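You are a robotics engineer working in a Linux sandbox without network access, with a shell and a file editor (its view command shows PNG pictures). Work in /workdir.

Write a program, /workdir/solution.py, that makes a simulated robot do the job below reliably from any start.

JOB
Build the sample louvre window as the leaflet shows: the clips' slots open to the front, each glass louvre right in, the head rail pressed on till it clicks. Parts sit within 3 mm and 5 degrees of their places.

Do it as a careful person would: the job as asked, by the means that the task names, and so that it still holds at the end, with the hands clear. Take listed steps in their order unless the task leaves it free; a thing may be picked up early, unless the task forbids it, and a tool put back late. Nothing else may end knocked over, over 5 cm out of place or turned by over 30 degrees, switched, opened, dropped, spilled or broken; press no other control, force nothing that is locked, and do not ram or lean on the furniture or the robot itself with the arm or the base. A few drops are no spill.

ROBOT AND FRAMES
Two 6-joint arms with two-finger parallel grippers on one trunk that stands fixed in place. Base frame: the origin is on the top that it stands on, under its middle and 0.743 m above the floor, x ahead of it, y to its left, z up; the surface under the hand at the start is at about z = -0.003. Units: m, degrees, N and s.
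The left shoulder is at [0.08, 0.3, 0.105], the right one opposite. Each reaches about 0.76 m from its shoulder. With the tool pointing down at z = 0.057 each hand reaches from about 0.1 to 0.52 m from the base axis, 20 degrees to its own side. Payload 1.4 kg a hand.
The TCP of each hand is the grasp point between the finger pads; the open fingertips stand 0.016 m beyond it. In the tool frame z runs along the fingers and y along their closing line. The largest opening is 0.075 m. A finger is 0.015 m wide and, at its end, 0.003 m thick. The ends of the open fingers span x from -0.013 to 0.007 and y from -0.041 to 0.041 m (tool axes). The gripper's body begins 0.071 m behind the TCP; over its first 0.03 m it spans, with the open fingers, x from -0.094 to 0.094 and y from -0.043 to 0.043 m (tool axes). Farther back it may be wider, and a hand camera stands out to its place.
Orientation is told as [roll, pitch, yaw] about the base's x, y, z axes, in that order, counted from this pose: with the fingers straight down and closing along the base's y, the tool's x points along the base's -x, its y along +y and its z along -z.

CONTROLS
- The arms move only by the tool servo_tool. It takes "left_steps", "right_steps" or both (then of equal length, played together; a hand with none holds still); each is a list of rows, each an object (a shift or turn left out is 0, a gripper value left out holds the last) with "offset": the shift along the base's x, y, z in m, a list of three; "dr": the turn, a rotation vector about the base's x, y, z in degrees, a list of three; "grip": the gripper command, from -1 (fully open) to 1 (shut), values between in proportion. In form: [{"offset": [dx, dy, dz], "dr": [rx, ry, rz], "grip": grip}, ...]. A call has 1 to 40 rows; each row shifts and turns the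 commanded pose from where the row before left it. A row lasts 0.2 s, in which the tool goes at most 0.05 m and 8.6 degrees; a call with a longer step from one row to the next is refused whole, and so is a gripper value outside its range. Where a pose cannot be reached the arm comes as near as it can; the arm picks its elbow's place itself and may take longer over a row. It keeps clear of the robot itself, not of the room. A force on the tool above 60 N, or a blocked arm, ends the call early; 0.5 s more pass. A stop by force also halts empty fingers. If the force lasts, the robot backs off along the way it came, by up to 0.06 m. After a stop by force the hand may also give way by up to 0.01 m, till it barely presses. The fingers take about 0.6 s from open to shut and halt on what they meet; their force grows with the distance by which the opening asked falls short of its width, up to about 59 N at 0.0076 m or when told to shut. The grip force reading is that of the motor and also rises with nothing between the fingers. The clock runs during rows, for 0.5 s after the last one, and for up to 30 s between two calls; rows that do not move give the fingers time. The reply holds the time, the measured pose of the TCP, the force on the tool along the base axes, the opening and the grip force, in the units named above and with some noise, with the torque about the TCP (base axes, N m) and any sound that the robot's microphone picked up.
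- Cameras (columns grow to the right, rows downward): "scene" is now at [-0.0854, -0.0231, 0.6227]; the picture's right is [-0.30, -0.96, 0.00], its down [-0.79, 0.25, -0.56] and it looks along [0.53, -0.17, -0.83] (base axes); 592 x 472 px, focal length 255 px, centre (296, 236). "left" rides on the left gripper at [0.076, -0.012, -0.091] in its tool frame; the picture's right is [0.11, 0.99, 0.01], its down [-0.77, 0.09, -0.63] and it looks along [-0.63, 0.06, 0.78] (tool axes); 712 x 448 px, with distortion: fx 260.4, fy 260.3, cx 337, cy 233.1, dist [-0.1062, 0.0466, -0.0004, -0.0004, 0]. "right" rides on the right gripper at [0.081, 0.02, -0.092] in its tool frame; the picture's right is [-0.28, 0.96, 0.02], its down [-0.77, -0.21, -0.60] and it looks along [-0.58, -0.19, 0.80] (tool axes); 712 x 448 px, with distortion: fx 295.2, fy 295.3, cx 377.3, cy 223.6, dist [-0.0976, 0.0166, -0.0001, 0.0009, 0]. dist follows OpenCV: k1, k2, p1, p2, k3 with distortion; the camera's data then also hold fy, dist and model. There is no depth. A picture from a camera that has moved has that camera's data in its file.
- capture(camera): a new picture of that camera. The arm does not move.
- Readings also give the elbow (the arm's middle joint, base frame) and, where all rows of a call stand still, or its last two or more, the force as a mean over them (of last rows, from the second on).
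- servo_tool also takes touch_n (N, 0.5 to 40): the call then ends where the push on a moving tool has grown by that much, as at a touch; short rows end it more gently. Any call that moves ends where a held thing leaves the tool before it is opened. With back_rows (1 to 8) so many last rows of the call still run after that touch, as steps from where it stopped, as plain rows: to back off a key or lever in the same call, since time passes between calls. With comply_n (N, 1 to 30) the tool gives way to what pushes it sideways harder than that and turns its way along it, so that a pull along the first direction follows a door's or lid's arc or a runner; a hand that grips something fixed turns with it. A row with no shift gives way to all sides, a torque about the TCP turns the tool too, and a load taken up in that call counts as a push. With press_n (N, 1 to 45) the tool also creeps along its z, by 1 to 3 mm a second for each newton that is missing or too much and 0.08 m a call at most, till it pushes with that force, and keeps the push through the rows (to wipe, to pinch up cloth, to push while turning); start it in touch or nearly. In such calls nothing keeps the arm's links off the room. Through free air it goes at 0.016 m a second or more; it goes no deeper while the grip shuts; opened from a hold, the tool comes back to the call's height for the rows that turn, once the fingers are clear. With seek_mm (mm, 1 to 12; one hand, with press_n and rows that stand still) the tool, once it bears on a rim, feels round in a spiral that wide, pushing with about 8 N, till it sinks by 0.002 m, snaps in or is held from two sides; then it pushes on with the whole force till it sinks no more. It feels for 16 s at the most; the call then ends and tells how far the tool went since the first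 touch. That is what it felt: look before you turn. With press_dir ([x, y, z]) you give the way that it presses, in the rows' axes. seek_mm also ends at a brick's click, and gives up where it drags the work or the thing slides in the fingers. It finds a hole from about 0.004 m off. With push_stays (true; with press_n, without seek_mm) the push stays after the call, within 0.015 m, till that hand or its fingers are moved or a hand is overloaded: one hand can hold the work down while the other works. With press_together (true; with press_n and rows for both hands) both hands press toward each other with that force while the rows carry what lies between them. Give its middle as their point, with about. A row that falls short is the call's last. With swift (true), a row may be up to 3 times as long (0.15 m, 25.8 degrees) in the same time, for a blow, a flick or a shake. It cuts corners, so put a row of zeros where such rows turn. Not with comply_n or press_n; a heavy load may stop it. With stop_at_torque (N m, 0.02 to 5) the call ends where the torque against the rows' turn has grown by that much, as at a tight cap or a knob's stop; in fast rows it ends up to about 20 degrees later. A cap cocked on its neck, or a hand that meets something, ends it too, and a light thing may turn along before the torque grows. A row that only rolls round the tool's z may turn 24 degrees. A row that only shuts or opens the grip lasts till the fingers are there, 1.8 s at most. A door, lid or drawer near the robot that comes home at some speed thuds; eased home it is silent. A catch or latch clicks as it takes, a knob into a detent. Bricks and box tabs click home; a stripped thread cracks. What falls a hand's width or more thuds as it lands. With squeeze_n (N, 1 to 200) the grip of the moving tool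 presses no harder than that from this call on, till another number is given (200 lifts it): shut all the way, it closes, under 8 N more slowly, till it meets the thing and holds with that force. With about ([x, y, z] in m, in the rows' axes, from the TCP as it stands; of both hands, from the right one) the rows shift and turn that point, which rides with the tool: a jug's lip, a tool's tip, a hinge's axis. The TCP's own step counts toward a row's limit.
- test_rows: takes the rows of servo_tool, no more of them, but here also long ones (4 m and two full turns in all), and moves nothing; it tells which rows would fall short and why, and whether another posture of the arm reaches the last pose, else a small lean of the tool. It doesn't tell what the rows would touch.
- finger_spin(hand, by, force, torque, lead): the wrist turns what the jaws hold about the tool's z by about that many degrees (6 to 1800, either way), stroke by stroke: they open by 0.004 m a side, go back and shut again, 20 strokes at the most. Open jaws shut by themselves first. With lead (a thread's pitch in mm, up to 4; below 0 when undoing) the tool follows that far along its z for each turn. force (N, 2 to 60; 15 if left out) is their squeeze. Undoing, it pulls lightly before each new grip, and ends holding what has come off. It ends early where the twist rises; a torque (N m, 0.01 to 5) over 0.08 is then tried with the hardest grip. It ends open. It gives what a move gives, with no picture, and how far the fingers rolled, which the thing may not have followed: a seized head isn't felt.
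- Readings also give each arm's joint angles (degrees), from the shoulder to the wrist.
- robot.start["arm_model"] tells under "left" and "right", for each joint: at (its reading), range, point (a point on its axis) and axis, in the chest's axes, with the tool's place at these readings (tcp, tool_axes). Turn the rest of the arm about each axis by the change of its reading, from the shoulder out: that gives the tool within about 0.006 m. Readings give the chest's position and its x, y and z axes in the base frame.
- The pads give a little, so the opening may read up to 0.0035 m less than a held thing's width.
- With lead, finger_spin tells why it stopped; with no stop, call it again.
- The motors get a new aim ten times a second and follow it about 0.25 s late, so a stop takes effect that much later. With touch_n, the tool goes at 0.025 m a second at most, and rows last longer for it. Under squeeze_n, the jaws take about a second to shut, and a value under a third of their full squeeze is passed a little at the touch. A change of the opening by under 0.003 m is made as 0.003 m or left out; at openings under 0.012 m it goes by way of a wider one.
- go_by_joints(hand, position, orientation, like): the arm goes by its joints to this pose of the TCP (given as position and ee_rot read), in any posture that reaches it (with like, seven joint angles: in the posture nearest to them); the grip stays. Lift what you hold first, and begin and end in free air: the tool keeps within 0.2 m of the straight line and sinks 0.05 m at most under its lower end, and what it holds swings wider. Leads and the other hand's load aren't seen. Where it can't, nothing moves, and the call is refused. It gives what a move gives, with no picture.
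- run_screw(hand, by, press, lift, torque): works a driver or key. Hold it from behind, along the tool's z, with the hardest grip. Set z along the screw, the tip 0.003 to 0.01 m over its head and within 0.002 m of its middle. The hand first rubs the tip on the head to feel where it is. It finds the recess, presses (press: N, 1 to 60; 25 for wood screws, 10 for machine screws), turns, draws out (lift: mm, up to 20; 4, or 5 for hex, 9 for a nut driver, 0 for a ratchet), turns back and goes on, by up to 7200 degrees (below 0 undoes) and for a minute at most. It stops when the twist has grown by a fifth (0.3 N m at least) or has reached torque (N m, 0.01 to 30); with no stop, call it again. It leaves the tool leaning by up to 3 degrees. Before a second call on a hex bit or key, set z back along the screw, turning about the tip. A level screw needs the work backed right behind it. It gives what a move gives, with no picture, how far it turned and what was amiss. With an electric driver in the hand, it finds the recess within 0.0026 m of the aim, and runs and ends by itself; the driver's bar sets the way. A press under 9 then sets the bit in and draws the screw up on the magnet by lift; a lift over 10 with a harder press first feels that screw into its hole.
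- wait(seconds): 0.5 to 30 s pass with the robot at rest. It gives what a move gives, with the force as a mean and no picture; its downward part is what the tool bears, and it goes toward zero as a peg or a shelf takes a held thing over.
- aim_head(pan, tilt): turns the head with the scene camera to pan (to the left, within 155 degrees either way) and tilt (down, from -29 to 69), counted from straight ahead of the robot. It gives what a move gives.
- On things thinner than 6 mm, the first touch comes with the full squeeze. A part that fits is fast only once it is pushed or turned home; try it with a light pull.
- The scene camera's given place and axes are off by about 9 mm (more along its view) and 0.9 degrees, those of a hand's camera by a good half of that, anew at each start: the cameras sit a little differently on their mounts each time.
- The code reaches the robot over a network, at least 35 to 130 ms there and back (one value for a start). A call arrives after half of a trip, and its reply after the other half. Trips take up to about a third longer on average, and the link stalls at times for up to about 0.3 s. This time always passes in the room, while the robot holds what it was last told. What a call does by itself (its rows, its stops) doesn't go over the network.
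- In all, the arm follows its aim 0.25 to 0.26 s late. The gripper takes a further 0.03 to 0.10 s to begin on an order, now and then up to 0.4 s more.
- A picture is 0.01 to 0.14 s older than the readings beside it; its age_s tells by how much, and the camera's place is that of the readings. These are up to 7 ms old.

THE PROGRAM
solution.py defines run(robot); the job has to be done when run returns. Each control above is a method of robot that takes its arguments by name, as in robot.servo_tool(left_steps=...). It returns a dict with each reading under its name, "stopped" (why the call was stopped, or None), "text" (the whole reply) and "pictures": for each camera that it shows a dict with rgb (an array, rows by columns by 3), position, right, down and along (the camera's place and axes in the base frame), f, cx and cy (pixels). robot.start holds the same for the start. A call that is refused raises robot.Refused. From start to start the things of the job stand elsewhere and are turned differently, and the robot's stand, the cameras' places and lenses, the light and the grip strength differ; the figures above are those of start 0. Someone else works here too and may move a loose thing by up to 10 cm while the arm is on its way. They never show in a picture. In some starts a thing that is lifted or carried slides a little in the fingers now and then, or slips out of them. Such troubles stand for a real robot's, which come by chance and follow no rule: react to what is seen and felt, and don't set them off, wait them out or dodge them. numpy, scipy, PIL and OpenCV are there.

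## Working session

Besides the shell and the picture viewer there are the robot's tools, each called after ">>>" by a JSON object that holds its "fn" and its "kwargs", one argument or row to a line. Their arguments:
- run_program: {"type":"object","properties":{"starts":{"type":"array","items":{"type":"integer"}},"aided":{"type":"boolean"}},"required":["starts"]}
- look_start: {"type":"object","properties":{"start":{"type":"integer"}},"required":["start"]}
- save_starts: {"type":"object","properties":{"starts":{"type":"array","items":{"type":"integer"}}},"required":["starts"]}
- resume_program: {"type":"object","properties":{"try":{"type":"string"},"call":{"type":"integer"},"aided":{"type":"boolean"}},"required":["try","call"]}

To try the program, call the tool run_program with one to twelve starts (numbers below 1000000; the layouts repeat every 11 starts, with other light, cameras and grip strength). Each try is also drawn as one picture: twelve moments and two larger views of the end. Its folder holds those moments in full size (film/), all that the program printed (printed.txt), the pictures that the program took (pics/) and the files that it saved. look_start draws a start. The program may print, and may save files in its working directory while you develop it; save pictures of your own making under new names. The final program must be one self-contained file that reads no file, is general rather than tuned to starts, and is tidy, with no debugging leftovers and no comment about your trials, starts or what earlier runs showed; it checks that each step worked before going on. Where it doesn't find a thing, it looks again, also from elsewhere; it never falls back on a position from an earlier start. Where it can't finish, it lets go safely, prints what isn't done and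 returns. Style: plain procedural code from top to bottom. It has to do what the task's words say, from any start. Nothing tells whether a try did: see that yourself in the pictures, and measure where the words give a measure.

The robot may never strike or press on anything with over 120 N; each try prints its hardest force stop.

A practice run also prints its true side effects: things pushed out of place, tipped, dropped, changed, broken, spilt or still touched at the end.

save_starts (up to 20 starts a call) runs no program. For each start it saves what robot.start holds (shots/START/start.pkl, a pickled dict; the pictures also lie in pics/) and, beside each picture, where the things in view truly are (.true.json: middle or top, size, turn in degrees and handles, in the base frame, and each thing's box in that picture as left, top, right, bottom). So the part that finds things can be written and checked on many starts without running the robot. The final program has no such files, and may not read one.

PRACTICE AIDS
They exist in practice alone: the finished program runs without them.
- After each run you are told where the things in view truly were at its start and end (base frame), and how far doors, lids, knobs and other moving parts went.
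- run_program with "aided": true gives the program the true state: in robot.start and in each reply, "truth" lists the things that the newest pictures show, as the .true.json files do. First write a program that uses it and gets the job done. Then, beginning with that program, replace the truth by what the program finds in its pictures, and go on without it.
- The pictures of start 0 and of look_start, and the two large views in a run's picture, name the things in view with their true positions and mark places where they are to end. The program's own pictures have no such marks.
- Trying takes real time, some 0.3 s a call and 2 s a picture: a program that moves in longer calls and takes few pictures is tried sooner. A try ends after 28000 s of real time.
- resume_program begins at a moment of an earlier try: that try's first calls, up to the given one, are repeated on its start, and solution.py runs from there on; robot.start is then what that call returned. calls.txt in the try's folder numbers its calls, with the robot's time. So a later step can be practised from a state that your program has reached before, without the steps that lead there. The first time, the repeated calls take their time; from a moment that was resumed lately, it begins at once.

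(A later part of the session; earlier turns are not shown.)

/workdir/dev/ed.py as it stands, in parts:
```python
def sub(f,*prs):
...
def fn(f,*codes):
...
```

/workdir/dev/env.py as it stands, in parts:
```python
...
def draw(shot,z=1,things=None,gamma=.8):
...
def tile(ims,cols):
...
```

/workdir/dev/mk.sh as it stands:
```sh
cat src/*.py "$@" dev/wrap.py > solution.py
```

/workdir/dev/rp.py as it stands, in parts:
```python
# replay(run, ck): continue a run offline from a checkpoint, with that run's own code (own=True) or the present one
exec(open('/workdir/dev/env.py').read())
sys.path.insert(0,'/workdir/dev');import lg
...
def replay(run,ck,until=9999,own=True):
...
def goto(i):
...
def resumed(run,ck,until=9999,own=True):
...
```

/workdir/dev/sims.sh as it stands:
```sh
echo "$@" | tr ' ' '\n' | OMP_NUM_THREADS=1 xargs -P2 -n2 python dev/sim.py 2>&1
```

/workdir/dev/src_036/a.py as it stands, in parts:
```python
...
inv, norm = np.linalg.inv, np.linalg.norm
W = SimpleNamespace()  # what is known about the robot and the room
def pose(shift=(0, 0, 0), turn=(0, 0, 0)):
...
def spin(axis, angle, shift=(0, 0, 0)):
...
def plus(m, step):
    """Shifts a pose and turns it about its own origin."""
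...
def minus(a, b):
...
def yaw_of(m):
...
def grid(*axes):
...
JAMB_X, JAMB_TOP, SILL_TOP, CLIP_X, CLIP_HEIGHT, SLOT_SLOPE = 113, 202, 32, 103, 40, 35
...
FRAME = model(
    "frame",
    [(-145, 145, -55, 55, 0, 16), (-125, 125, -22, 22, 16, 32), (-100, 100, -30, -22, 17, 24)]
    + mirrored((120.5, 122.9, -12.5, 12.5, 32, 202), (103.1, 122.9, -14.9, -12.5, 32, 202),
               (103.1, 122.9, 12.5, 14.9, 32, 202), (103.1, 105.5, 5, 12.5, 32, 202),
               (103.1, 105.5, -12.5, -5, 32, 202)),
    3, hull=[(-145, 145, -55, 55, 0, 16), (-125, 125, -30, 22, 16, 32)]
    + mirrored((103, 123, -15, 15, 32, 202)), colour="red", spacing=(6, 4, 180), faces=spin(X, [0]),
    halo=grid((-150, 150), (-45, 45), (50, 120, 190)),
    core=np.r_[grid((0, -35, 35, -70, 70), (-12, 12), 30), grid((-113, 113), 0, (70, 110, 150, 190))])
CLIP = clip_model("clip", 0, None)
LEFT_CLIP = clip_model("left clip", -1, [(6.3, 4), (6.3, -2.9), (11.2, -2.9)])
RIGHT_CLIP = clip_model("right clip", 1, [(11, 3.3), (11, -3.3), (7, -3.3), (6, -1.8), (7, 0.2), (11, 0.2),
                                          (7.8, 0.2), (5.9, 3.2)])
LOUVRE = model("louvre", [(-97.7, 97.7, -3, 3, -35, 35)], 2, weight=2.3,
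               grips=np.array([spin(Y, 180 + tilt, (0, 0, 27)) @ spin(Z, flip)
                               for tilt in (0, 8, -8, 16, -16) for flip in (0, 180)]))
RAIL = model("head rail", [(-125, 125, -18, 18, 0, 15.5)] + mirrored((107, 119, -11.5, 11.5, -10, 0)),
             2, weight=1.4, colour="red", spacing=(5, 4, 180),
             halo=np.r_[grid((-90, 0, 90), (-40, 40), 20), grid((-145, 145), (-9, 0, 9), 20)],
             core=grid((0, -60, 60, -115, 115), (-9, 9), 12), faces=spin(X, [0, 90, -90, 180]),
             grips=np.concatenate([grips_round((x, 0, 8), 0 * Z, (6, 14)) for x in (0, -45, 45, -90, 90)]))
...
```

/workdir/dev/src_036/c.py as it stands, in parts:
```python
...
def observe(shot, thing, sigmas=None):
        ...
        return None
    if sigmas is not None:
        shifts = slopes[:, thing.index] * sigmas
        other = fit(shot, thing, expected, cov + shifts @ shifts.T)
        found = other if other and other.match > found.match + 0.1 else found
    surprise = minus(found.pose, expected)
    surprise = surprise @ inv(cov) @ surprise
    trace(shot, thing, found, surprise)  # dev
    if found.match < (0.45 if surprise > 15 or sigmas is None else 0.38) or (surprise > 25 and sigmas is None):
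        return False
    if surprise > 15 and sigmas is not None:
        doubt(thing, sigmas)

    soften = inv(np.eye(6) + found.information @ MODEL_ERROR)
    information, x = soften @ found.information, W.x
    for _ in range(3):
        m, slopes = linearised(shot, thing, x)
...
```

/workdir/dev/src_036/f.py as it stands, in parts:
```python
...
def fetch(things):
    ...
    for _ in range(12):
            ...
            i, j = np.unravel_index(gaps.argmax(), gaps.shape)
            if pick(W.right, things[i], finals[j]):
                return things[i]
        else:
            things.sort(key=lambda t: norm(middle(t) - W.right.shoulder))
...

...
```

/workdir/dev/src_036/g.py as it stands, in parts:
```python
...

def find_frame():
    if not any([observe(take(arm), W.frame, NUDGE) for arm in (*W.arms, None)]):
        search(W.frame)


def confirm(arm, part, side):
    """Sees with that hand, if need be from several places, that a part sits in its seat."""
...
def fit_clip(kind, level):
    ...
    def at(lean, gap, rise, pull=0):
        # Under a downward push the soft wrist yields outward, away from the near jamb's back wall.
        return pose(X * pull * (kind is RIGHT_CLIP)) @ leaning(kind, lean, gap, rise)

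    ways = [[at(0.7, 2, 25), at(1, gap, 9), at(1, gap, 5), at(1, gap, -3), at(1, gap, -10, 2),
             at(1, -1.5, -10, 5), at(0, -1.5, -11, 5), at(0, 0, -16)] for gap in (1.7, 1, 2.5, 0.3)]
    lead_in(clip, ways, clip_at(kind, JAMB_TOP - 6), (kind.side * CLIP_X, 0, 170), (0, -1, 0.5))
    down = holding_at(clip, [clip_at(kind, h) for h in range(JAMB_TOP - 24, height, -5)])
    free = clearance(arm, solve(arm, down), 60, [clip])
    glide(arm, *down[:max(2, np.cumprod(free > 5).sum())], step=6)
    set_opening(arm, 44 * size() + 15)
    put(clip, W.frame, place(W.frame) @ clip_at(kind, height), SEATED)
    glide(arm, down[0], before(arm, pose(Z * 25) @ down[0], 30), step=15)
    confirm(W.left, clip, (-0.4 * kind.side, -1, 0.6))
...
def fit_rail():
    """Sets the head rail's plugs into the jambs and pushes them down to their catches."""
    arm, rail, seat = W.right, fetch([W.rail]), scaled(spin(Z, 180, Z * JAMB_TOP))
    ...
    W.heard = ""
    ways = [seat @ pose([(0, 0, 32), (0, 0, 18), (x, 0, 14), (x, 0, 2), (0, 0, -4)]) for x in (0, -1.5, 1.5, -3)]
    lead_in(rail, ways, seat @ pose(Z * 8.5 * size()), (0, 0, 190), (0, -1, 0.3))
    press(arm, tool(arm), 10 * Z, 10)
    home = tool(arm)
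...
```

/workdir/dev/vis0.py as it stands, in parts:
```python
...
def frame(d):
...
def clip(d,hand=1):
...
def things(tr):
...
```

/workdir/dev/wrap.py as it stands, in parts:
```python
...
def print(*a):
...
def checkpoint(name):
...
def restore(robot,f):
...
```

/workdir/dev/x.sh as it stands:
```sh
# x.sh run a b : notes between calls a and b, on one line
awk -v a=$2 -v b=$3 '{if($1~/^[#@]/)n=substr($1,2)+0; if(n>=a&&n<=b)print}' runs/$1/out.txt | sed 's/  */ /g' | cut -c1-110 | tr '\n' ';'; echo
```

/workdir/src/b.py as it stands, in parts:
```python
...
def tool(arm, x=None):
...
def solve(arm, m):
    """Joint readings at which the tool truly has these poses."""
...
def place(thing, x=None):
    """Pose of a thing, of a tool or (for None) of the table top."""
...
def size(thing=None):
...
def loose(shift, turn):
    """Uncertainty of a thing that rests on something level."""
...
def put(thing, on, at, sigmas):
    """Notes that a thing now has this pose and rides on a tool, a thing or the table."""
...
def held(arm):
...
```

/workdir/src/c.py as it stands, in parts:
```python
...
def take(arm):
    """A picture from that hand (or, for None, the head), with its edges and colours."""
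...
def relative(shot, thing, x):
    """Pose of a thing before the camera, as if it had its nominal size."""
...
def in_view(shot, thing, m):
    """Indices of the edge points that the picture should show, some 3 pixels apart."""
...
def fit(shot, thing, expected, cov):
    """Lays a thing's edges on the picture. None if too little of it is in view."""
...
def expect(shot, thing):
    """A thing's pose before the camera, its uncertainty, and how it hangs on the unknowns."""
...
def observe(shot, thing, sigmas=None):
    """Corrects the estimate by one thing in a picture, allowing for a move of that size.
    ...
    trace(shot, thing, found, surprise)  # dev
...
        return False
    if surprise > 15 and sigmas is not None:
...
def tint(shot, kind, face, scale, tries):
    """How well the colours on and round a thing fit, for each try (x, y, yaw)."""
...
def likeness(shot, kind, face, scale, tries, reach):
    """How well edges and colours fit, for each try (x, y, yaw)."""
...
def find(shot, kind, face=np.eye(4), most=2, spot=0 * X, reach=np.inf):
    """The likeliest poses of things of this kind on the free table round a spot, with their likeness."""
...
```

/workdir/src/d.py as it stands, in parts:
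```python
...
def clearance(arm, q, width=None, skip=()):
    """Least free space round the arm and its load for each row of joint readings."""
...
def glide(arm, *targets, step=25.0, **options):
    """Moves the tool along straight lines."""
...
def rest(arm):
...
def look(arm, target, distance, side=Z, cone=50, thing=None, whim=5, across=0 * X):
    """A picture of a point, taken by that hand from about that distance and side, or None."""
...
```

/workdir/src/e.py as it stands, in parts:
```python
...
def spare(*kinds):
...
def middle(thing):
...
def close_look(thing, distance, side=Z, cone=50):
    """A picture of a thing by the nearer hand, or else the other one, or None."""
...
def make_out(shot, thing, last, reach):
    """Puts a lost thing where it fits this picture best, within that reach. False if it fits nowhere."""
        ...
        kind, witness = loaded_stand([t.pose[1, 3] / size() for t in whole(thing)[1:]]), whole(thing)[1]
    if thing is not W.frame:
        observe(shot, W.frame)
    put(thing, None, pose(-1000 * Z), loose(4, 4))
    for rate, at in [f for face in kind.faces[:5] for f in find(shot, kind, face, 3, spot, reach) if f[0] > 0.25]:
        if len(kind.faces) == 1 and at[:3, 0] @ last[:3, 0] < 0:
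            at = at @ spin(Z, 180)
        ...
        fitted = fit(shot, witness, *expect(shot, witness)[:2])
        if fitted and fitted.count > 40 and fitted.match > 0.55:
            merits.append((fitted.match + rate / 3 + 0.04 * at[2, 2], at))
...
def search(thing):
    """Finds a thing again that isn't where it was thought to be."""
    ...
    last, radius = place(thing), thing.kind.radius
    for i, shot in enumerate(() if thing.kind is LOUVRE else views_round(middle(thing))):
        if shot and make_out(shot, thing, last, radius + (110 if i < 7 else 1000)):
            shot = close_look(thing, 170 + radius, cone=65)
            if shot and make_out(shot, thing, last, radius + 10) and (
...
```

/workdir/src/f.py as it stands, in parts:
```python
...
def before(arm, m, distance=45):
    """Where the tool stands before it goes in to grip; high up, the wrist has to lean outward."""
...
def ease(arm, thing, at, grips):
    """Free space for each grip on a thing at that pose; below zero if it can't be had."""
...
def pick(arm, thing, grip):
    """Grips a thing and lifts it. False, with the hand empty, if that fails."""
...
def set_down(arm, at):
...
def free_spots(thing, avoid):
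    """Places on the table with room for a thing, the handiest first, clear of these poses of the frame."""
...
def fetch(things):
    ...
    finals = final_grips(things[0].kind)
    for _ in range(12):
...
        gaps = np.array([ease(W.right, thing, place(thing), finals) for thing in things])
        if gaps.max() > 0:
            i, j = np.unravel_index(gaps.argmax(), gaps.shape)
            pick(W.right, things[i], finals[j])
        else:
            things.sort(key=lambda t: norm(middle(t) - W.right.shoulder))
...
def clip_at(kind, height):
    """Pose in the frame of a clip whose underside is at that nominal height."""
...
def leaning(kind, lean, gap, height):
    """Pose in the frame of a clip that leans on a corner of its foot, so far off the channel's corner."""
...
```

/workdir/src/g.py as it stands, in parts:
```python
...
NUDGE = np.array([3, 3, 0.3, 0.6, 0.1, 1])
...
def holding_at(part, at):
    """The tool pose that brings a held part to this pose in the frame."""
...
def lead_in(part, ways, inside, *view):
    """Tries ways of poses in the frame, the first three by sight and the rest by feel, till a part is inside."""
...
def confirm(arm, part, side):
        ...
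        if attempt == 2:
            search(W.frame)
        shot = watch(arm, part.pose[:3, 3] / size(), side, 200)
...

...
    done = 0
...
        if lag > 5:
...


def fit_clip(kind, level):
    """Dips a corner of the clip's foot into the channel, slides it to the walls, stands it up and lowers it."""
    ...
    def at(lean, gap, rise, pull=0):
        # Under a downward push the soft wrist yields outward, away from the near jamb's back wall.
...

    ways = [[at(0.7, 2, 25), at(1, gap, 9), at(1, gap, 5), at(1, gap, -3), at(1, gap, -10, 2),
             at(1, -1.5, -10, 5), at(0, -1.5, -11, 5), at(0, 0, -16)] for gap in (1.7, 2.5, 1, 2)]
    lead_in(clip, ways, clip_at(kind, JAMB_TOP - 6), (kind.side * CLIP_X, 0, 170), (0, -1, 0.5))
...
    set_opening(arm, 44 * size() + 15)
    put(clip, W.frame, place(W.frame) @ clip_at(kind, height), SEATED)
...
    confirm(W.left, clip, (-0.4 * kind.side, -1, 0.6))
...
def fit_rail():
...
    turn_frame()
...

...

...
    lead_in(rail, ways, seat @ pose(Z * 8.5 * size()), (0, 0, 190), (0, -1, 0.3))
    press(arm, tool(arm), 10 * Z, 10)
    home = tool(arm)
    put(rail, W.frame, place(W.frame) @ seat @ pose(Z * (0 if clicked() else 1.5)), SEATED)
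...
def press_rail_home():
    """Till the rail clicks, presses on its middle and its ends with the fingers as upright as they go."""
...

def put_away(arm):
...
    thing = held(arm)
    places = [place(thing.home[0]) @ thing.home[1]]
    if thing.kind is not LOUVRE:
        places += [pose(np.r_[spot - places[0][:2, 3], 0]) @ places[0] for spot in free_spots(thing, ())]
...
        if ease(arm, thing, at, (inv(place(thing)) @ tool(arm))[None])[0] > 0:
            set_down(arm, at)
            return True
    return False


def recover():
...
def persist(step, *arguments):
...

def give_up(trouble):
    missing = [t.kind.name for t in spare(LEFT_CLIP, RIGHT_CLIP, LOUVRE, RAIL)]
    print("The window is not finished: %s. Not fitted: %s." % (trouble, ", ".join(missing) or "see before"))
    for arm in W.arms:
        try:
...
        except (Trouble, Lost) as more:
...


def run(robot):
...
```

View /tmp/m.png

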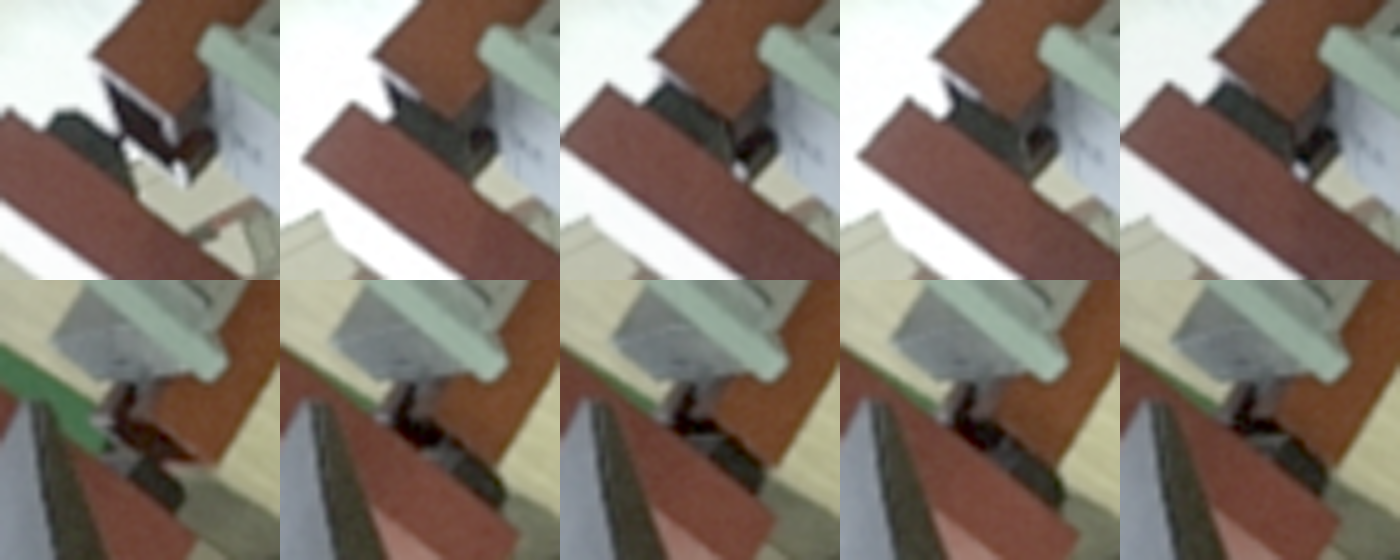

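```bash
cd /workdir && cat > /tmp/e1.py <<'E'
import sys;sys.path.insert(0,'/workdir/dev')
from ed import *
sub('c','''    if found.match < (0.45 if surprise > 15 or sigmas is None else 0.38) or (surprise > 25 and sigmas is None):
''','''    tracked = surprise <= 15 and sigmas is not None and thing is not W.frame
    if found.match < (0.38 if tracked else 0.45) or (surprise > 25 and sigmas is None):
''')
sub('g','''def fit_clip(kind, level):''','''def lower(clip, height):
    """Takes a clip down its channel as far as the hand has room, easing off wherever it sticks."""
    arm, heights, stuck = clip.on, range(JAMB_TOP - 18, height, -4), 0
    # Drawn a little toward the shoulder, the clip comes free as the wrist yields, instead of wedging.
    down = holding_at(clip, pose(1.5 * X) @ np.array([clip_at(clip.kind, h) for h in heights]))
    down = down[:max(3, np.cumprod(clearance(arm, solve(arm, down), 60, [clip]) > 4).sum())]
    done = 0
    while done < len(down) and stuck < 3:
        steps = down[done:done + 4]
        glide(arm, *steps, step=5)
        lag = minus(tool(arm), steps[-1])[2]
        note("lower", done, minus(tool(arm), steps[-1]))  # dev
        done += len(steps)
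        if lag > 5:
            done, stuck = max(0, done - 1 - int(lag / 4)), stuck + 1
            glide(arm, *(down[done] @ spin(Y, [0, 2, -2, 0])), step=2)
    return down[0]


def fit_clip(kind, level):''','''    down = holding_at(clip, [clip_at(kind, h) for h in range(JAMB_TOP - 24, height, -5)])
    free = clearance(arm, solve(arm, down), 60, [clip])
    glide(arm, *down[:max(2, np.cumprod(free > 5).sum())], step=6)
''','''    top = lower(clip, height)
''','''    glide(arm, down[0], before(arm, pose(Z * 25) @ down[0], 30), step=15)''','''    glide(arm, top, before(arm, pose(Z * 19) @ top, 30), step=15)''',
'''        return pose(X * pull * (kind is RIGHT_CLIP)) @ leaning(kind, lean, gap, rise)''',
'''        return pose(X * (pull if kind is RIGHT_CLIP else 0.4 * gap)) @ leaning(kind, lean, gap, rise)''',
'''for gap in (1.7, 1, 2.5, 0.3)]''','''for gap in (1.7, 2.5, 1, 2)]''',
'''    """Sets the head rail's plugs into the jambs and pushes them down to their catches."""''',
'''    """Dips the back edges of the rail's plugs into the jambs, slides them to the wall and pushes them in."""''',
'''    ways = [seat @ pose([(0, 0, 32), (0, 0, 18), (x, 0, 14), (x, 0, 2), (0, 0, -4)]) for x in (0, -1.5, 1.5, -3)]
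    lead_in(rail, ways, seat @ pose(Z * 8.5 * size()), (0, 0, 190), (0, -1, 0.3))
''','''
    def at(lean, x, gap, rise):
        edge = np.array([0, -11.5, -10]) * size()
        return seat @ spin(X, 9 * lean, (x, edge[1] + gap, rise)) @ pose(-edge)

    ways = [[at(0.7, 0, gap, 22), at(1, x, gap, 8), at(1, x, gap, 4), at(1, x, gap, -3), at(1, x, gap, -8),
             at(1, x, -4, -8), at(0, x, -3, -10), at(0, -1, -1, -14)]
            for x, gap in ((-0.7, 1.5), (-2, 2.5), (0.5, 0.5), (-3, 1.5))]
    lead_in(rail, ways, seat @ pose(Z * 8.5 * size()), (0, 0, 190), (0, -1, 0.3))
''','''def find_frame():
    if not any([observe(take(arm), W.frame, NUDGE) for arm in (*W.arms, None)]):
        search(W.frame)


''','','find_frame()','search(W.frame)')
fn('g','''
def put_away(arm):
    """Sets down what a hand holds: where it was taken, or else on a free place. False if there is none."""
    thing = held(arm)
    places = [place(thing.home[0]) @ thing.home[1]]
    if thing.kind is not LOUVRE:
        places += [pose(np.r_[spot - places[0][:2, 3], 0]) @ places[0] for spot in free_spots(thing, ())]
    for at in [pose(Z * lift) @ at for lift in (0, 4, 8) for at in places]:
        if ease(arm, thing, at, (inv(place(thing)) @ tool(arm))[None])[0] > 0:
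            set_down(arm, at)
            return True
    return False
''','''
def give_up(trouble):
    missing = [t.kind.name for t in spare(LEFT_CLIP, RIGHT_CLIP, LOUVRE, RAIL)]
    print("The window is not finished: %s. Not fitted: %s." % (trouble, ", ".join(missing) or "see before"))
    for arm in W.arms:
        try:
            if held(arm) and not put_away(arm):
                print("Still in the %s hand, for want of a safe place: a %s." % (arm.name, held(arm).kind.name))
        except (Trouble, Lost) as more:
            print("While emptying the %s hand: %s." % (arm.name, more))
''')
sub('f','''    for _ in range(12):
        gaps''','''    for _ in range(12):
        if held(W.right):
            return held(W.right)
        gaps''','''            if pick(W.right, things[i], finals[j]):
                return things[i]
''','''            pick(W.right, things[i], finals[j])
''')
E
python3 /tmp/e1.py && cat > /tmp/r3.py <<'E'
exec(open('/workdir/dev/rp.py').read())
def note(*a):pass
import copy
c0=FRAME.core.copy()
for run,ck in (('037_start54','G1'),('037_start58','G3'),('037_start49','G2')):
  for var in (0,1):
    if var:FRAME.core=np.r_[[(113,0,130)],c0];FRAME.spacing=(6,4,360)
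    else:FRAME.core=c0;FRAME.spacing=(6,4,180)
    replay(run,ck,own=False);R=W.robot;o=[]
    caps=[i for i in range(len(R.log),len(R.all)) if R.all[i][0]=='capture'][:42:3]
    for i in caps:
        shot=goto(i);last=place(W.frame);x,cov,p=W.x.copy(),W.cov.copy(),W.frame.pose
        n=len(in_view(shot,W.frame,relative(shot,W.frame,W.x)))
        if n>200:
            ok=make_out(shot,W.frame,last,300);o.append('%s%d:%s'%(shot.arm.name[0],n,'%.0f'%norm(minus(place(W.frame),last)) if ok else '-'))
        W.x,W.cov,W.frame.pose=x,cov,p
    print(run,var,*o,flush=True)
E
python3 /tmp/r3.py
```

```text
037_start54 0 r360:- l219:- r228:- l215:- r265:- l718:- r236:- l714:- l322:- r506:- l356:-
037_start54 1 r360:- l219:- r228:- l215:- r265:- l718:1 r236:- l714:1 l322:- r506:- l356:-
037_start58 0 l281:-
037_start58 1 l281:-
037_start49 0 l354:- l354:- l353:- l349:- r213:- r279:- l559:- l559:-
037_start49 1 l354:- l354:- l353:- l349:- r213:- r279:- l559:3 l559:3
```

```bash
cd /workdir && cat > /tmp/e1.py <<'E'
import sys;sys.path.insert(0,'/workdir/dev')
from ed import *
sub('a','''colour="red", spacing=(6, 4, 180), faces''','''colour="red", spacing=(6, 4, 360), faces''',
'''core=np.r_[grid((0, -35, 35, -70, 70), (-12, 12), 30), grid((-113, 113), 0, (70, 110, 150, 190))])''',
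'''core=np.r_[grid((-113, 113), 0, (130, 70, 100, 160, 190)), grid((0, -70, 70), (-19, 19), 28)])''')
fn('e','''
def views_round(thing):
    """Pictures of a thing's last place, of its surroundings and then of the whole table."""
    height, distance, cone = (90, 400, 45) if thing is W.frame else (20, 250, 60)
    near = middle(thing) * (1, 1, 0) + grid((0, -90, 90), (0, -90, 90), height)
    yield from map(take, W.arms)
    for i, point in enumerate(np.r_[near, grid((300, 500, 120, 680), (-350, -150, 50, -500, 200), height)]):
        if i == (0 if thing is W.frame else 2):
            for arm in W.arms:
                rest(arm)
            yield take(None)
        yield look(W.left if point[1] > 50 else W.right, point, distance, Z, cone, thing, 60)
''')
sub('e','views_round(middle(thing))','views_round(thing)')
E
python3 /tmp/e1.py; cat > dev/t5.py <<'E'


def run(robot):
    restore(robot,'/workdir/runs/037_start49/ck_G3.pkl')
    true=place(W.frame)
    for d in ((25,5,0,0,0,5),(-20,20,0,0,0,-9),(0,-25,0,0,0,9)):
        put(W.frame,None,plus(true,np.array(d)),loose(1,1))
        search(W.frame)
        note('err',minus(place(W.frame),true))
    for a in W.arms:rest(a)
    persist(fit_rail)
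    checkpoint('rail')
    press_rail_home()
    rest(W.right)
    for d in ((25,5,0,0,0,5),(-20,20,0,0,0,-9)):
        put(W.frame,None,plus(true,np.array(d)),loose(1,1))
        search(W.frame)
        note('err',minus(place(W.frame),true))
E
sh dev/mk.sh dev/t5.py; ls dev/*.py | tr '\n' ' '; ls shots | wc -l
```

```text
dev/base0.py dev/c1.py dev/c2.py dev/ed.py dev/env.py dev/f1.py dev/f2.py dev/fake.py dev/k1.py dev/k2.py dev/k3.py dev/k4.py dev/lag.py dev/lay.py dev/lg.py dev/m1.py dev/m2.py dev/m3.py dev/m4.py dev/m5.py dev/mont.py dev/q.py dev/q2.py dev/rp.py dev/s.py dev/sim.py dev/t0.py dev/t1.py dev/t2.py dev/t3.py dev/t4.py dev/t5.py dev/t6.py dev/top.py dev/v1.py dev/v2.py dev/v3.py dev/v4.py dev/v5.py dev/v6.py dev/vis0.py dev/wrap.py 31
```

>>> {"fn": "resume_program", "kwargs": {
  "try": "037_start49",
  "call": 487
}}

```text
start 49: the program ran to its end; ended at 1043 s after 71 calls; force stops 0; side effects: none; picture: runs/038_start49/film.png
truly, at the start (base frame, m): louvre frame middle [0.34, -0.15, 0.085], turned 165.0 degrees; left blade clip middle [0.572, -0.242, 0.009], turned 176.0 degrees; right blade clip middle [0.659, -0.22, 0.009], turned -13.0 degrees; glass louvre middle [0.339, 0.203, 0.031], turned 130.0 degrees; left blade clip middle [0.189, 0.036, 0.009], turned 6.0 degrees; right blade clip middle [0.145, 0.106, 0.009], turned 147.0 degrees; glass louvre middle [0.312, 0.18, 0.031], turned 130.0 degrees; left blade clip middle [0.677, -0.297, 0.009], turned -71.0 degrees; right blade clip middle [0.514, -0.371, 0.009], turned -67.0 degrees; glass louvre middle [0.285, 0.157, 0.031], turned 130.0 degrees; left blade clip middle [0.122, -0.087, 0.009], turned -59.0 degrees; right blade clip middle [0.133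, -0.028, 0.009], turned 90.0 degrees; glass louvre middle [0.258, 0.135, 0.031], turned 130.0 degrees; head rail middle [0.682, -0.065, 0.003], turned 153.0 degrees; blade stand middle [0.298, 0.169, 0.003], turned 130.0 degrees; leaflet middle [0.446, -0.549, 0.118], turned 143.0 degrees
truly, at the end (base frame, m): louvre frame middle [0.352, -0.151, 0.085], turned -149.0 degrees; left blade clip middle [0.436, -0.103, 0.039], turned -149.0 degrees; right blade clip middle [0.27, -0.2, 0.15], turned -151.0 degrees; glass louvre middle [0.347, -0.139, 0.155], turned -149.0 degrees; left blade clip middle [0.436, -0.103, 0.113], turned -149.0 degrees; right blade clip middle [0.27, -0.2, 0.076], turned -150.0 degrees; glass louvre middle [0.346, -0.139, 0.118], turned -149.0 degrees; left blade clip middle [0.436, -0.103, 0.15], turned -149.0 degrees; right blade clip middle [0.27, -0.2, 0.113], turned -150.0 degrees; glass louvre middle [0.346, -0.139, 0.081], turned -149.0 degrees; left blade clip middle [0.436, -0.103, 0.076], turned -149.0 degrees; right blade clip middle [0.27, -0.2, 0.039], turned -149.0 degrees; glass louvre middle [0.346, -0.139, 0.044], turned -149.0 degrees; head rail middle [0.682, -0.065, 0.003], turned 153.0 degrees; blade stand middle [0.298, 0.169, 0.003], turned 130.0 degrees
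```

```bash
cd /workdir && sh dev/x.sh 038_start49 0 100 | cut -c1-1500; python3 dev/lg.py 038_start49 1 14 | cut -c1-60 | grep cap | tr '\n' ' '
```

```text
 @0 search frame [ 379.68 -142.34 87.61]; @1 cands []; @2 cands []; @5 cands [0.9]; #5 s frame80 m0.77 n252 s2; @7 cands [0.73]; #7 r frame80 m0.62 n316 s9; @7 found [ 353.03 -148.64 87.75] [ 0.02 0.01 -149.14]; @7 err [-1.59 -0.93 0.15 0.22 -0.06 0.12]; @7 search frame [ 334.76 -127.36 87.61]; @8 cands []; @9 cands [0.81]; #9 r frame80 m0.68 n466 s1; @11 cands []; @14 cands [0.89]; #14 s frame80 m0.75 n254 s2; @16 cands []; @18 cands []; @20 cands []; @22 cands []; @24 cands []; @26 cands []; @28 cands []; @30 cands []; @32 cands []; @34 cands [0.81]; #34 r frame80 m0.67 n403 s2; @36 cands [0.76]; #36 r frame80 m0.63 n359 s5; @36 found [ 353.77 -148.59 87.72] [ 0. 0. -149.05]; @36 err [-0.87 -0.9 0.13 0.21 -0.04 0.21]; @36 search frame [ 354.66 -172.34 87.59]; @37 cands []; @38 cands []; @41 cands []; @43 cands []; @45 cands []; @47 cands []; @49 cands []; @51 cands []; @53 cands []; @55 cands []; @57 cands []; @59 cands []; @61 cands []; @63 cands []; @65 cands []; @67 cands []; @69 cands [0.9]; #69 l frame80 m0.76 n485 s0; @71 cands [];Traceback (most recent call last):; File "solution.py", line 1856, in run; try:_run(L); ~~~~^^^; File "solution.py", line 1819, in run; search(W.frame); ~~~~~~^^^^^^^^^; File "solution.py", line 1144, in search; raise Lost("the " + thing.kind.name + " is not to be found");<run_path>.Lost: the frame is not to be found;;cpu 16 real 106 calls 72;
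1 cap l 2 cap r 5 cap s 7 cap r 8 cap l 9 cap r 11 cap r 14 cap s 
```

```bash
cd /workdir && cat > /tmp/r3.py <<'E'
exec(open('/workdir/dev/rp.py').read())
def note(*a):pass
resumed('038_start49','037_start49/ck_G3.pkl',own=False);R=W.robot
true=place(W.frame);ims=[]
for i in (11,16,18,20,22,24,41,43,45,47,71):
    put(W.frame,None,true,loose(3,3));shot=goto(i)
    f=fit(shot,W.frame,*expect(shot,W.frame)[:2])
    if i in(11,16,18,41,43,71):ims.append(draw(shot,.66,[W.frame]))
    put(W.frame,None,pose(-1000*Z),loose(3,3))
    t=np.array([[*true[:2,3],yaw_of(true)]]);what=(shot,FRAME,np.eye(4),size())
    print(i,f and (f.count,round(f.match,2)),tint(*what,t),likeness(*what,t,2.5),[(round(float(r),2),int(norm(a[:3,3]-true[:3,3]))) for r,a in find(shot,FRAME,np.eye(4),3,true[:3,3]+90*Z,295)])
cv2.imwrite('/tmp/m.png',tile(ims,3)) if tile(ims,3) is not None else 0
E
python3 /tmp/r3.py; sed -n 19,24p dev/env.py
```

```text
11 (541, np.float64(0.7)) [0.24] [0.09] [(0.17, 4), (0.14, 145), (0.13, 189)]
16 (660, np.float64(0.66)) [0.46] [0.16] [(0.27, 0), (0.14, 152), (0.13, 37)]
18 (439, np.float64(0.66)) [0.27] [0.14] [(0.17, 3), (0.14, 203), (0.11, 116)]
20 (288, np.float64(0.57)) [0.09] [0.06] [(0.09, 18), (0.09, 55), (0.09, 220)]
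22 (314, np.float64(0.64)) [0.24] [0.11] [(0.16, 191), (0.15, 8), (0.13, 143)]
24 (157, np.float64(0.61)) [0.] [0.] [(0.09, 331), (0.09, 314), (0.08, 334)]
41 (270, np.float64(0.76)) [0.23] [0.2] [(0.26, 4), (0.19, 151), (0.19, 47)]
43 (388, np.float64(0.61)) [0.22] [0.07] [(0.13, 142), (0.11, 22), (0.1, 217)]
45 (309, np.float64(0.62)) [0.21] [0.11] [(0.18, 8), (0.12, 146), (0.1, 160)]
47 (293, np.float64(0.63)) [0.] [0.] [(0.12, 291), (0.11, 215), (0.1, 8)]
71 (568, np.float64(0.71)) [0.31] [0.16] [(0.2, 6), (0.17, 149), (0.13, 128)]
def tile(ims,cols):
    H=max(i.shape[0] for i in ims);w=max(i.shape[1] for i in ims);M=np.zeros((-(-len(ims)//cols)*H,cols*w,3),'u1')
    for k,i in enumerate(ims):M[k//cols*H:k//cols*H+i.shape[0],k%cols*w:k%cols*w+i.shape[1]]=i
    cv2.imwrite('dev/a.png',M)
def vs(at,tr,key,per):
    t=min([t for t in tr if key in t['name']],key=lambda t:norm(np.array(t['centre'][:2])*1e3-at[:2,3]))
```

View /workdir/dev/a.png

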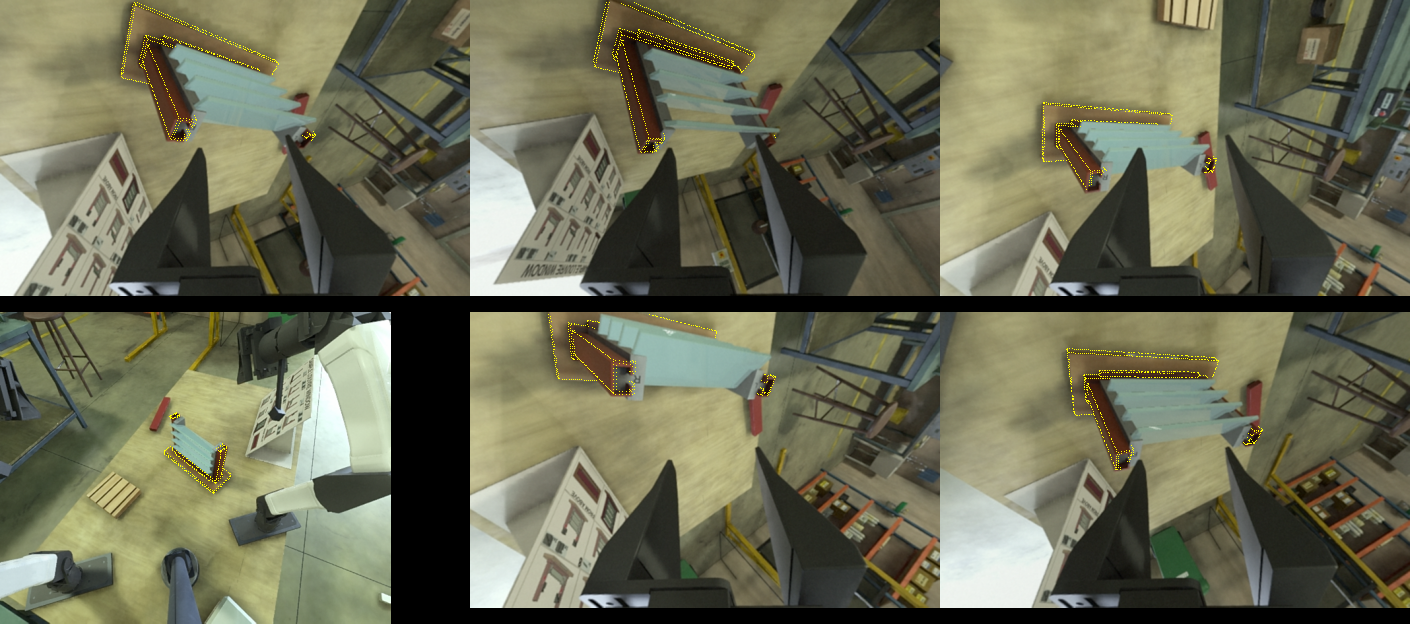

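```bash
cd /workdir && cat > /tmp/e1.py <<'E'
import sys;sys.path.insert(0,'/workdir/dev')
from ed import *
sub('e','''    if thing is not W.frame:
        observe(shot, W.frame)
    put(thing, None, pose(-1000 * Z), loose(4, 4))
''','''    if thing is not W.frame:
        observe(shot, W.frame)
    least, count = (0.08, 150) if thing is W.frame else (0.25, 40)  # louvres hide much of the frame's colour
    put(thing, None, pose(-1000 * Z), loose(4, 4))
''','if f[0] > 0.25]','if f[0] > least]','fitted.count > 40','fitted.count > count',
'''    height, distance, cone = (90, 400, 45) if thing is W.frame else (20, 250, 60)
''','''    height, distance, cone = (90, 400, 35) if thing is W.frame else (20, 250, 60)
''','''        yield look(W.left if point[1] > 50 else W.right, point, distance, Z, cone, thing, 60)''',
'''        arm = W.left if point[1] > 50 or thing is W.frame else W.right
        yield look(arm, point, distance, open_side(thing), cone, thing, 60)''',
'''def views_round(thing):''','''def open_side(thing):
    """Whence a thing is seen best: from above, and the frame also from its broad side."""
    across = place(thing)[:3, 1]
    return Z + across * np.sign(across[1]) * (thing is W.frame)


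def views_round(thing):''','close_look(thing, 170 + radius, cone=65)','close_look(thing, 170 + radius, open_side(thing), 35 if thing is W.frame else 65)')
E
python3 /tmp/e1.py; sh dev/mk.sh dev/t5.py
```

```text
(no output)
```

>>> {"fn": "resume_program", "kwargs": {
  "try": "037_start49",
  "call": 487
}}

```text
start 49: the program ran to its end; ended at 1080 s after 92 calls; force stops 0; side effects: none; picture: runs/039_start49/film.png
truly, at the start (base frame, m): louvre frame middle [0.34, -0.15, 0.085], turned 165.0 degrees; left blade clip middle [0.572, -0.242, 0.009], turned 176.0 degrees; right blade clip middle [0.659, -0.22, 0.009], turned -13.0 degrees; glass louvre middle [0.339, 0.203, 0.031], turned 130.0 degrees; left blade clip middle [0.189, 0.036, 0.009], turned 6.0 degrees; right blade clip middle [0.145, 0.106, 0.009], turned 147.0 degrees; glass louvre middle [0.312, 0.18, 0.031], turned 130.0 degrees; left blade clip middle [0.677, -0.297, 0.009], turned -71.0 degrees; right blade clip middle [0.514, -0.371, 0.009], turned -67.0 degrees; glass louvre middle [0.285, 0.157, 0.031], turned 130.0 degrees; left blade clip middle [0.122, -0.087, 0.009], turned -59.0 degrees; right blade clip middle [0.133, -0.028, 0.009], turned 90.0 degrees; glass louvre middle [0.258, 0.135, 0.031], turned 130.0 degrees; head rail middle [0.682, -0.065, 0.003], turned 153.0 degrees; blade stand middle [0.298, 0.169, 0.003], turned 130.0 degrees; leaflet middle [0.446, -0.549, 0.118], turned 143.0 degrees
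truly, at the end (base frame, m): louvre frame middle [0.353, -0.152, 0.085], turned -149.0 degrees; left blade clip middle [0.436, -0.103, 0.039], turned -149.0 degrees; right blade clip middle [0.271, -0.201, 0.15], turned -151.0 degrees; glass louvre middle [0.347, -0.14, 0.155], turned -149.0 degrees; left blade clip middle [0.436, -0.103, 0.113], turned -149.0 degrees; right blade clip middle [0.271, -0.201, 0.076], turned -149.0 degrees; glass louvre middle [0.347, -0.14, 0.118], turned -149.0 degrees; left blade clip middle [0.436, -0.103, 0.15], turned -149.0 degrees; right blade clip middle [0.271, -0.201, 0.113], turned -150.0 degrees; glass louvre middle [0.347, -0.14, 0.081], turned -149.0 degrees; left blade clip middle [0.436, -0.103, 0.076], turned -149.0 degrees; right blade clip middle [0.271, -0.201, 0.039], turned -149.0 degrees; glass louvre middle [0.347, -0.14, 0.044], turned -149.0 degrees; head rail middle [0.353, -0.152, 0.182], turned 31.0 degrees; blade stand middle [0.298, 0.169, 0.003], turned 130.0 degrees
```

```bash
cd /workdir && grep -v "^ *#" runs/039_start49/out.txt | grep -v "found\|search" | sed 's/  */ /g' | cut -c1-110 | tr '\n' ';'
```

```text
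 @1 cands []; @2 cands []; @5 cands [0.89]; @7 cands [0.76]; @7 err [-1.68 -1.82 0.15 0.23 -0.06 0.2 ]; @8 cands []; @9 cands []; @12 cands [0.89]; @14 cands [0.75 0.74]; @14 err [-1.56 -2.67 0.16 0.2 -0.05 0.09]; @15 cands [0.76]; @17 cands [0.77]; @17 err [-1.63 -1.9 0.15 0.23 -0.05 0.23]; @19 shift head rail 92 left [681.82 -61.74 5.75] [120. 0.] 80.0; @24 picked head rail 33.300000000000004 [-2.08 1.86 -2.33 0.28 0.54 0.01]; @26 grip [ 1.86 -0.14 -1.55 0.22 0.45 -0.45]; @40 picked head rail 33.0 [ 0.5 2.05 1.14 0.1 -0.14 0.25]; @42 grip [-5.02 -0.1 1.84 -0.67 -0.37 -0.2 ]; @51 nearest [-0.15 -0.24 -0.98 -0.03 0.14 -0.18]; @54 proud head rail [-0.07 -2.04 -4.94 -0.59 -1.04 0.23]; @57 pressed 12 [ 1.2 -0.8 12.3] [-2.05 -0.3 -3.34 -0.4 0.75 0.02]; @62 seated head rail [ 0.04 -0.42 0.64 -0.56 -0.14 0.31]; @63 CHECKPOINT rail; !! 70 ['snap']; @70 pressed 16 [-2.3 -0.5 10.2] [-0.64 -0.99 -0.56 -0.32 0.31 -0.01]; @76 seated head rail [ 0.05 -0.38 1. -0.89 -0.15 0.41]; @79 cands []; @80 cands []; @83 cands [0.89]; @85 cands []; @87 cands [0.94 0.82]; @89 cands [0.84]; @89 err [-2.89 -1.4 -0.23 0.21 -0.05 0.37]; @90 cands [0.95]; @92 cands [0.8 0.68]; @92 err [ 0.37 -1.86 -0.2 0.22 -0.03 0.73];cpu 23 real 201 calls 93;
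```

```bash
cd /workdir && sh dev/mk.sh dev/t0.py && sh dev/sims.sh 0 3 | cut -c1-100
```

```text
   LIMIT -4.3 ['job', 'fit_rail', 'fetch', 'pick', 'approach', 'approach', 'glide', 'follow']
0 ok {'rows': 2331, 'drag': 1, 'level': 4, 'shift': 5} 13 s
3 ok {'rows': 2780, 'shift': 9, 'drag': 2, 'level': 4, 'rake': 1} 39 s
```

>>> {"fn": "run_program", "kwargs": {
  "starts": [46,50,51,52]
}}

```text
start 46: the program ran to its end; ended at 1155 s after 580 calls; force stops 0; side effects: none; picture: runs/040_start46/film.png
truly, at the start (base frame, m): louvre frame middle [0.31, -0.101, 0.092], turned -129.0 degrees; left blade clip middle [0.571, -0.282, 0.017], turned 13.0 degrees; right blade clip middle [0.197, 0.025, 0.017], turned -53.0 degrees; glass louvre middle [0.305, 0.206, 0.038], turned 124.0 degrees; left blade clip middle [0.63, -0.231, 0.017], turned 149.0 degrees; right blade clip middle [0.568, -0.392, 0.017], turned 120.0 degrees; glass louvre middle [0.276, 0.186, 0.038], turned 124.0 degrees; left blade clip middle [0.073, 0.11, 0.017], turned 137.0 degrees; right blade clip middle [0.452, -0.237, 0.017], turned -34.0 degrees; glass louvre middle [0.247, 0.167, 0.038], turned 124.0 degrees; left blade clip middle [0.094, -0.119, 0.017], turned -121.0 degrees; right blade clip middle [0.128, 0.022, 0.017], turned 159.0 degrees; glass louvre middle [0.218, 0.147, 0.038], turned 124.0 degrees; head rail middle [0.647, -0.128, 0.01], turned 154.0 degrees; blade stand middle [0.262, 0.177, 0.01], turned 124.0 degrees; leaflet middle [0.524, -0.554, 0.121], turned 150.0 degrees
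truly, at the end (base frame, m): louvre frame middle [0.345, -0.146, 0.092], turned -150.0 degrees; left blade clip middle [0.428, -0.098, 0.12], turned -150.0 degrees; right blade clip middle [0.263, -0.194, 0.046], turned -150.0 degrees; glass louvre middle [0.34, -0.134, 0.161], turned -150.0 degrees; left blade clip middle [0.428, -0.098, 0.156], turned -150.0 degrees; right blade clip middle [0.263, -0.194, 0.083], turned -150.0 degrees; glass louvre middle [0.34, -0.134, 0.125], turned 30.0 degrees; left blade clip middle [0.428, -0.099, 0.083], turned -150.0 degrees; right blade clip middle [0.263, -0.194, 0.156], turned -151.0 degrees; glass louvre middle [0.339, -0.134, 0.088], turned 30.0 degrees; left blade clip middle [0.428, -0.099, 0.046], turned -150.0 degrees; right blade clip middle [0.263, -0.193, 0.12], turned -151.0 degrees; glass louvre middle [0.338, -0.134, 0.051], turned 30.0 degrees; head rail middle [0.345, -0.146, 0.188], turned -150.0 degrees; blade stand middle [0.262, 0.177, 0.01], turned 124.0 degrees; leaflet middle [0.524, -0.554, 0.121], turned 150.0 degrees

start 50: the program ran to its end; ended at 1133 s after 702 calls; force stops 0; side effects: lv frame hangs over the edge; picture: runs/040_start50/film.png
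truly, at the start (base frame, m): louvre frame middle [0.376, -0.174, 0.092], turned -161.0 degrees; left blade clip middle [0.561, -0.319, 0.013], turned 125.0 degrees; right blade clip middle [0.23, -0.11, 0.013], turned 132.0 degrees; glass louvre middle [0.323, 0.215, 0.036], turned 136.0 degrees; left blade clip middle [0.145, -0.129, 0.013], turned -83.0 degrees; right blade clip middle [0.488, -0.472, 0.013], turned 99.0 degrees; glass louvre middle [0.297, 0.188, 0.036], turned 136.0 degrees; left blade clip middle [0.127, -0.046, 0.013], turned -104.0 degrees; right blade clip middle [0.623, -0.405, 0.013], turned -46.0 degrees; glass louvre middle [0.271, 0.161, 0.036], turned 136.0 degrees; left blade clip middle [0.223, 0.024, 0.013], turned 152.0 degrees; right blade clip middle [0.479, -0.405, 0.013], turned -46.0 degrees; glass louvre middle [0.245, 0.135, 0.036], turned 136.0 degrees; head rail middle [0.663, -0.294, 0.006], turned 120.0 degrees; leaflet middle [0.378, -0.605, 0.124], turned 135.0 degrees; blade stand middle [0.284, 0.175, 0.006], turned 136.0 degrees
truly, at the end (base frame, m): louvre frame middle [0.538, -0.04, 0.092], turned -137.0 degrees; left blade clip middle [0.612, 0.028, 0.044], turned -137.0 degrees; right blade clip middle [0.464, -0.109, 0.083], turned -137.0 degrees; glass louvre middle [0.323, 0.214, 0.036], turned 136.0 degrees; left blade clip middle [0.145, -0.129, 0.013], turned -83.0 degrees; right blade clip middle [0.464, -0.109, 0.044], turned -137.0 degrees; glass louvre middle [0.297, 0.188, 0.036], turned 136.0 degrees; left blade clip middle [0.115, 0.017, 0.013], turned -80.0 degrees; right blade clip middle [0.623, -0.405, 0.013], turned -46.0 degrees; glass louvre middle [0.528, -0.03, 0.089], turned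 43.0 degrees; left blade clip middle [0.612, 0.028, 0.083], turned -137.0 degrees; right blade clip middle [0.479, -0.405, 0.013], turned -46.0 degrees; glass louvre middle [0.527, -0.03, 0.05], turned 43.0 degrees; head rail middle [0.663, -0.294, 0.006], turned 120.0 degrees; blade stand middle [0.284, 0.175, 0.006], turned 136.0 degrees

start 51: the program ran to its end; ended at 1034 s after 569 calls; force stops 0; side effects: none; picture: runs/040_start51/film.png
truly, at the start (base frame, m): louvre frame middle [0.442, -0.13, 0.108], turned -134.0 degrees; left blade clip middle [0.526, -0.267, 0.021], turned 68.0 degrees; right blade clip middle [0.267, -0.16, 0.021], turned 174.0 degrees; glass louvre middle [0.308, 0.221, 0.046], turned 141.0 degrees; left blade clip middle [0.657, -0.392, 0.021], turned 129.0 degrees; right blade clip middle [0.548, -0.378, 0.021], turned -124.0 degrees; glass louvre middle [0.282, 0.189, 0.046], turned 141.0 degrees; left blade clip middle [0.348, -0.082, 0.021], turned -56.0 degrees; right blade clip middle [0.598, -0.311, 0.021], turned -42.0 degrees; glass louvre middle [0.256, 0.158, 0.046], turned 141.0 degrees; left blade clip middle [0.265, 0.017, 0.021], turned -48.0 degrees; right blade clip middle [0.174, -0.023, 0.021], turned 135.0 degrees; glass louvre middle [0.231, 0.126, 0.046], turned 141.0 degrees; head rail middle [0.71, -0.16, 0.013], turned 177.0 degrees; blade stand middle [0.269, 0.174, 0.014], turned 141.0 degrees; leaflet middle [0.415, -0.509, 0.128], turned 133.0 degrees
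truly, at the end (base frame, m): louvre frame middle [0.346, -0.142, 0.108], turned -150.0 degrees; left blade clip middle [0.443, -0.088, 0.184], turned -150.0 degrees; right blade clip middle [0.25, -0.197, 0.056], turned -151.0 degrees; glass louvre middle [0.339, -0.128, 0.061], turned -150.0 degrees; left blade clip middle [0.443, -0.088, 0.098], turned -150.0 degrees; right blade clip middle [0.25, -0.197, 0.141], turned -150.0 degrees; glass louvre middle [0.339, -0.128, 0.104], turned -150.0 degrees; left blade clip middle [0.443, -0.088, 0.055], turned -150.0 degrees; right blade clip middle [0.25, -0.197, 0.184], turned -151.0 degrees; glass louvre middle [0.339, -0.128, 0.147], turned -150.0 degrees; left blade clip middle [0.443, -0.088, 0.141], turned -150.0 degrees; right blade clip middle [0.25, -0.197, 0.098], turned -151.0 degrees; glass louvre middle [0.339, -0.128, 0.19], turned -150.0 degrees; head rail middle [0.346, -0.142, 0.221], turned -150.0 degrees; blade stand middle [0.269, 0.174, 0.014], turned 141.0 degrees; leaflet middle [0.415, -0.509, 0.128], turned 133.0 degrees

start 52: the program ran to its end; ended at 1160 s after 599 calls; force stops 0; side effects: none; picture: runs/040_start52/film.png
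truly, at the start (base frame, m): louvre frame middle [0.423, -0.032, 0.093], turned -107.0 degrees; left blade clip middle [0.493, -0.299, 0.016], turned 116.0 degrees; right blade clip middle [0.112, -0.078, 0.016], turned 112.0 degrees; glass louvre middle [0.257, 0.225, 0.038], turned 126.0 degrees; left blade clip middle [0.336, 0.094, 0.016], turned -19.0 degrees; right blade clip middle [0.575, -0.398, 0.016], turned -39.0 degrees; glass louvre middle [0.228, 0.204, 0.038], turned 126.0 degrees; left blade clip middle [0.129, 0.109, 0.016], turned -28.0 degrees; right blade clip middle [0.176, -0.123, 0.016], turned -159.0 degrees; glass louvre middle [0.198, 0.183, 0.038], turned 126.0 degrees; left blade clip middle [0.612, -0.275, 0.016], turned 152.0 degrees; right blade clip middle [0.523, -0.243, 0.016], turned -29.0 degrees; glass louvre middle [0.169, 0.162, 0.038], turned 126.0 degrees; head rail middle [0.712, -0.199, 0.009], turned 121.0 degrees; blade stand middle [0.213, 0.194, 0.009], turned 126.0 degrees; leaflet middle [0.449, -0.53, 0.122], turned 142.0 degrees
truly, at the end (base frame, m): louvre frame middle [0.356, -0.158, 0.093], turned -153.0 degrees; left blade clip middle [0.443, -0.113, 0.122], turned -153.0 degrees; right blade clip middle [0.269, -0.203, 0.084], turned -153.0 degrees; glass louvre middle [0.35, -0.145, 0.052], turned -153.0 degrees; left blade clip middle [0.444, -0.113, 0.16], turned -153.0 degrees; right blade clip middle [0.269, -0.203, 0.16], turned -153.0 degrees; glass louvre middle [0.351, -0.145, 0.089], turned -153.0 degrees; left blade clip middle [0.444, -0.113, 0.084], turned -153.0 degrees; right blade clip middle [0.269, -0.203, 0.046], turned -154.0 degrees; glass louvre middle [0.35, -0.145, 0.127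], turned -153.0 degrees; left blade clip middle [0.443, -0.114, 0.046], turned -153.0 degrees; right blade clip middle [0.269, -0.203, 0.122], turned -154.0 degrees; glass louvre middle [0.351, -0.145, 0.165], turned -153.0 degrees; head rail middle [0.356, -0.158, 0.192], turned 27.0 degrees; blade stand middle [0.212, 0.192, 0.009], turned 125.0 degrees; leaflet middle [0.449, -0.53, 0.122], turned 142.0 degrees
```

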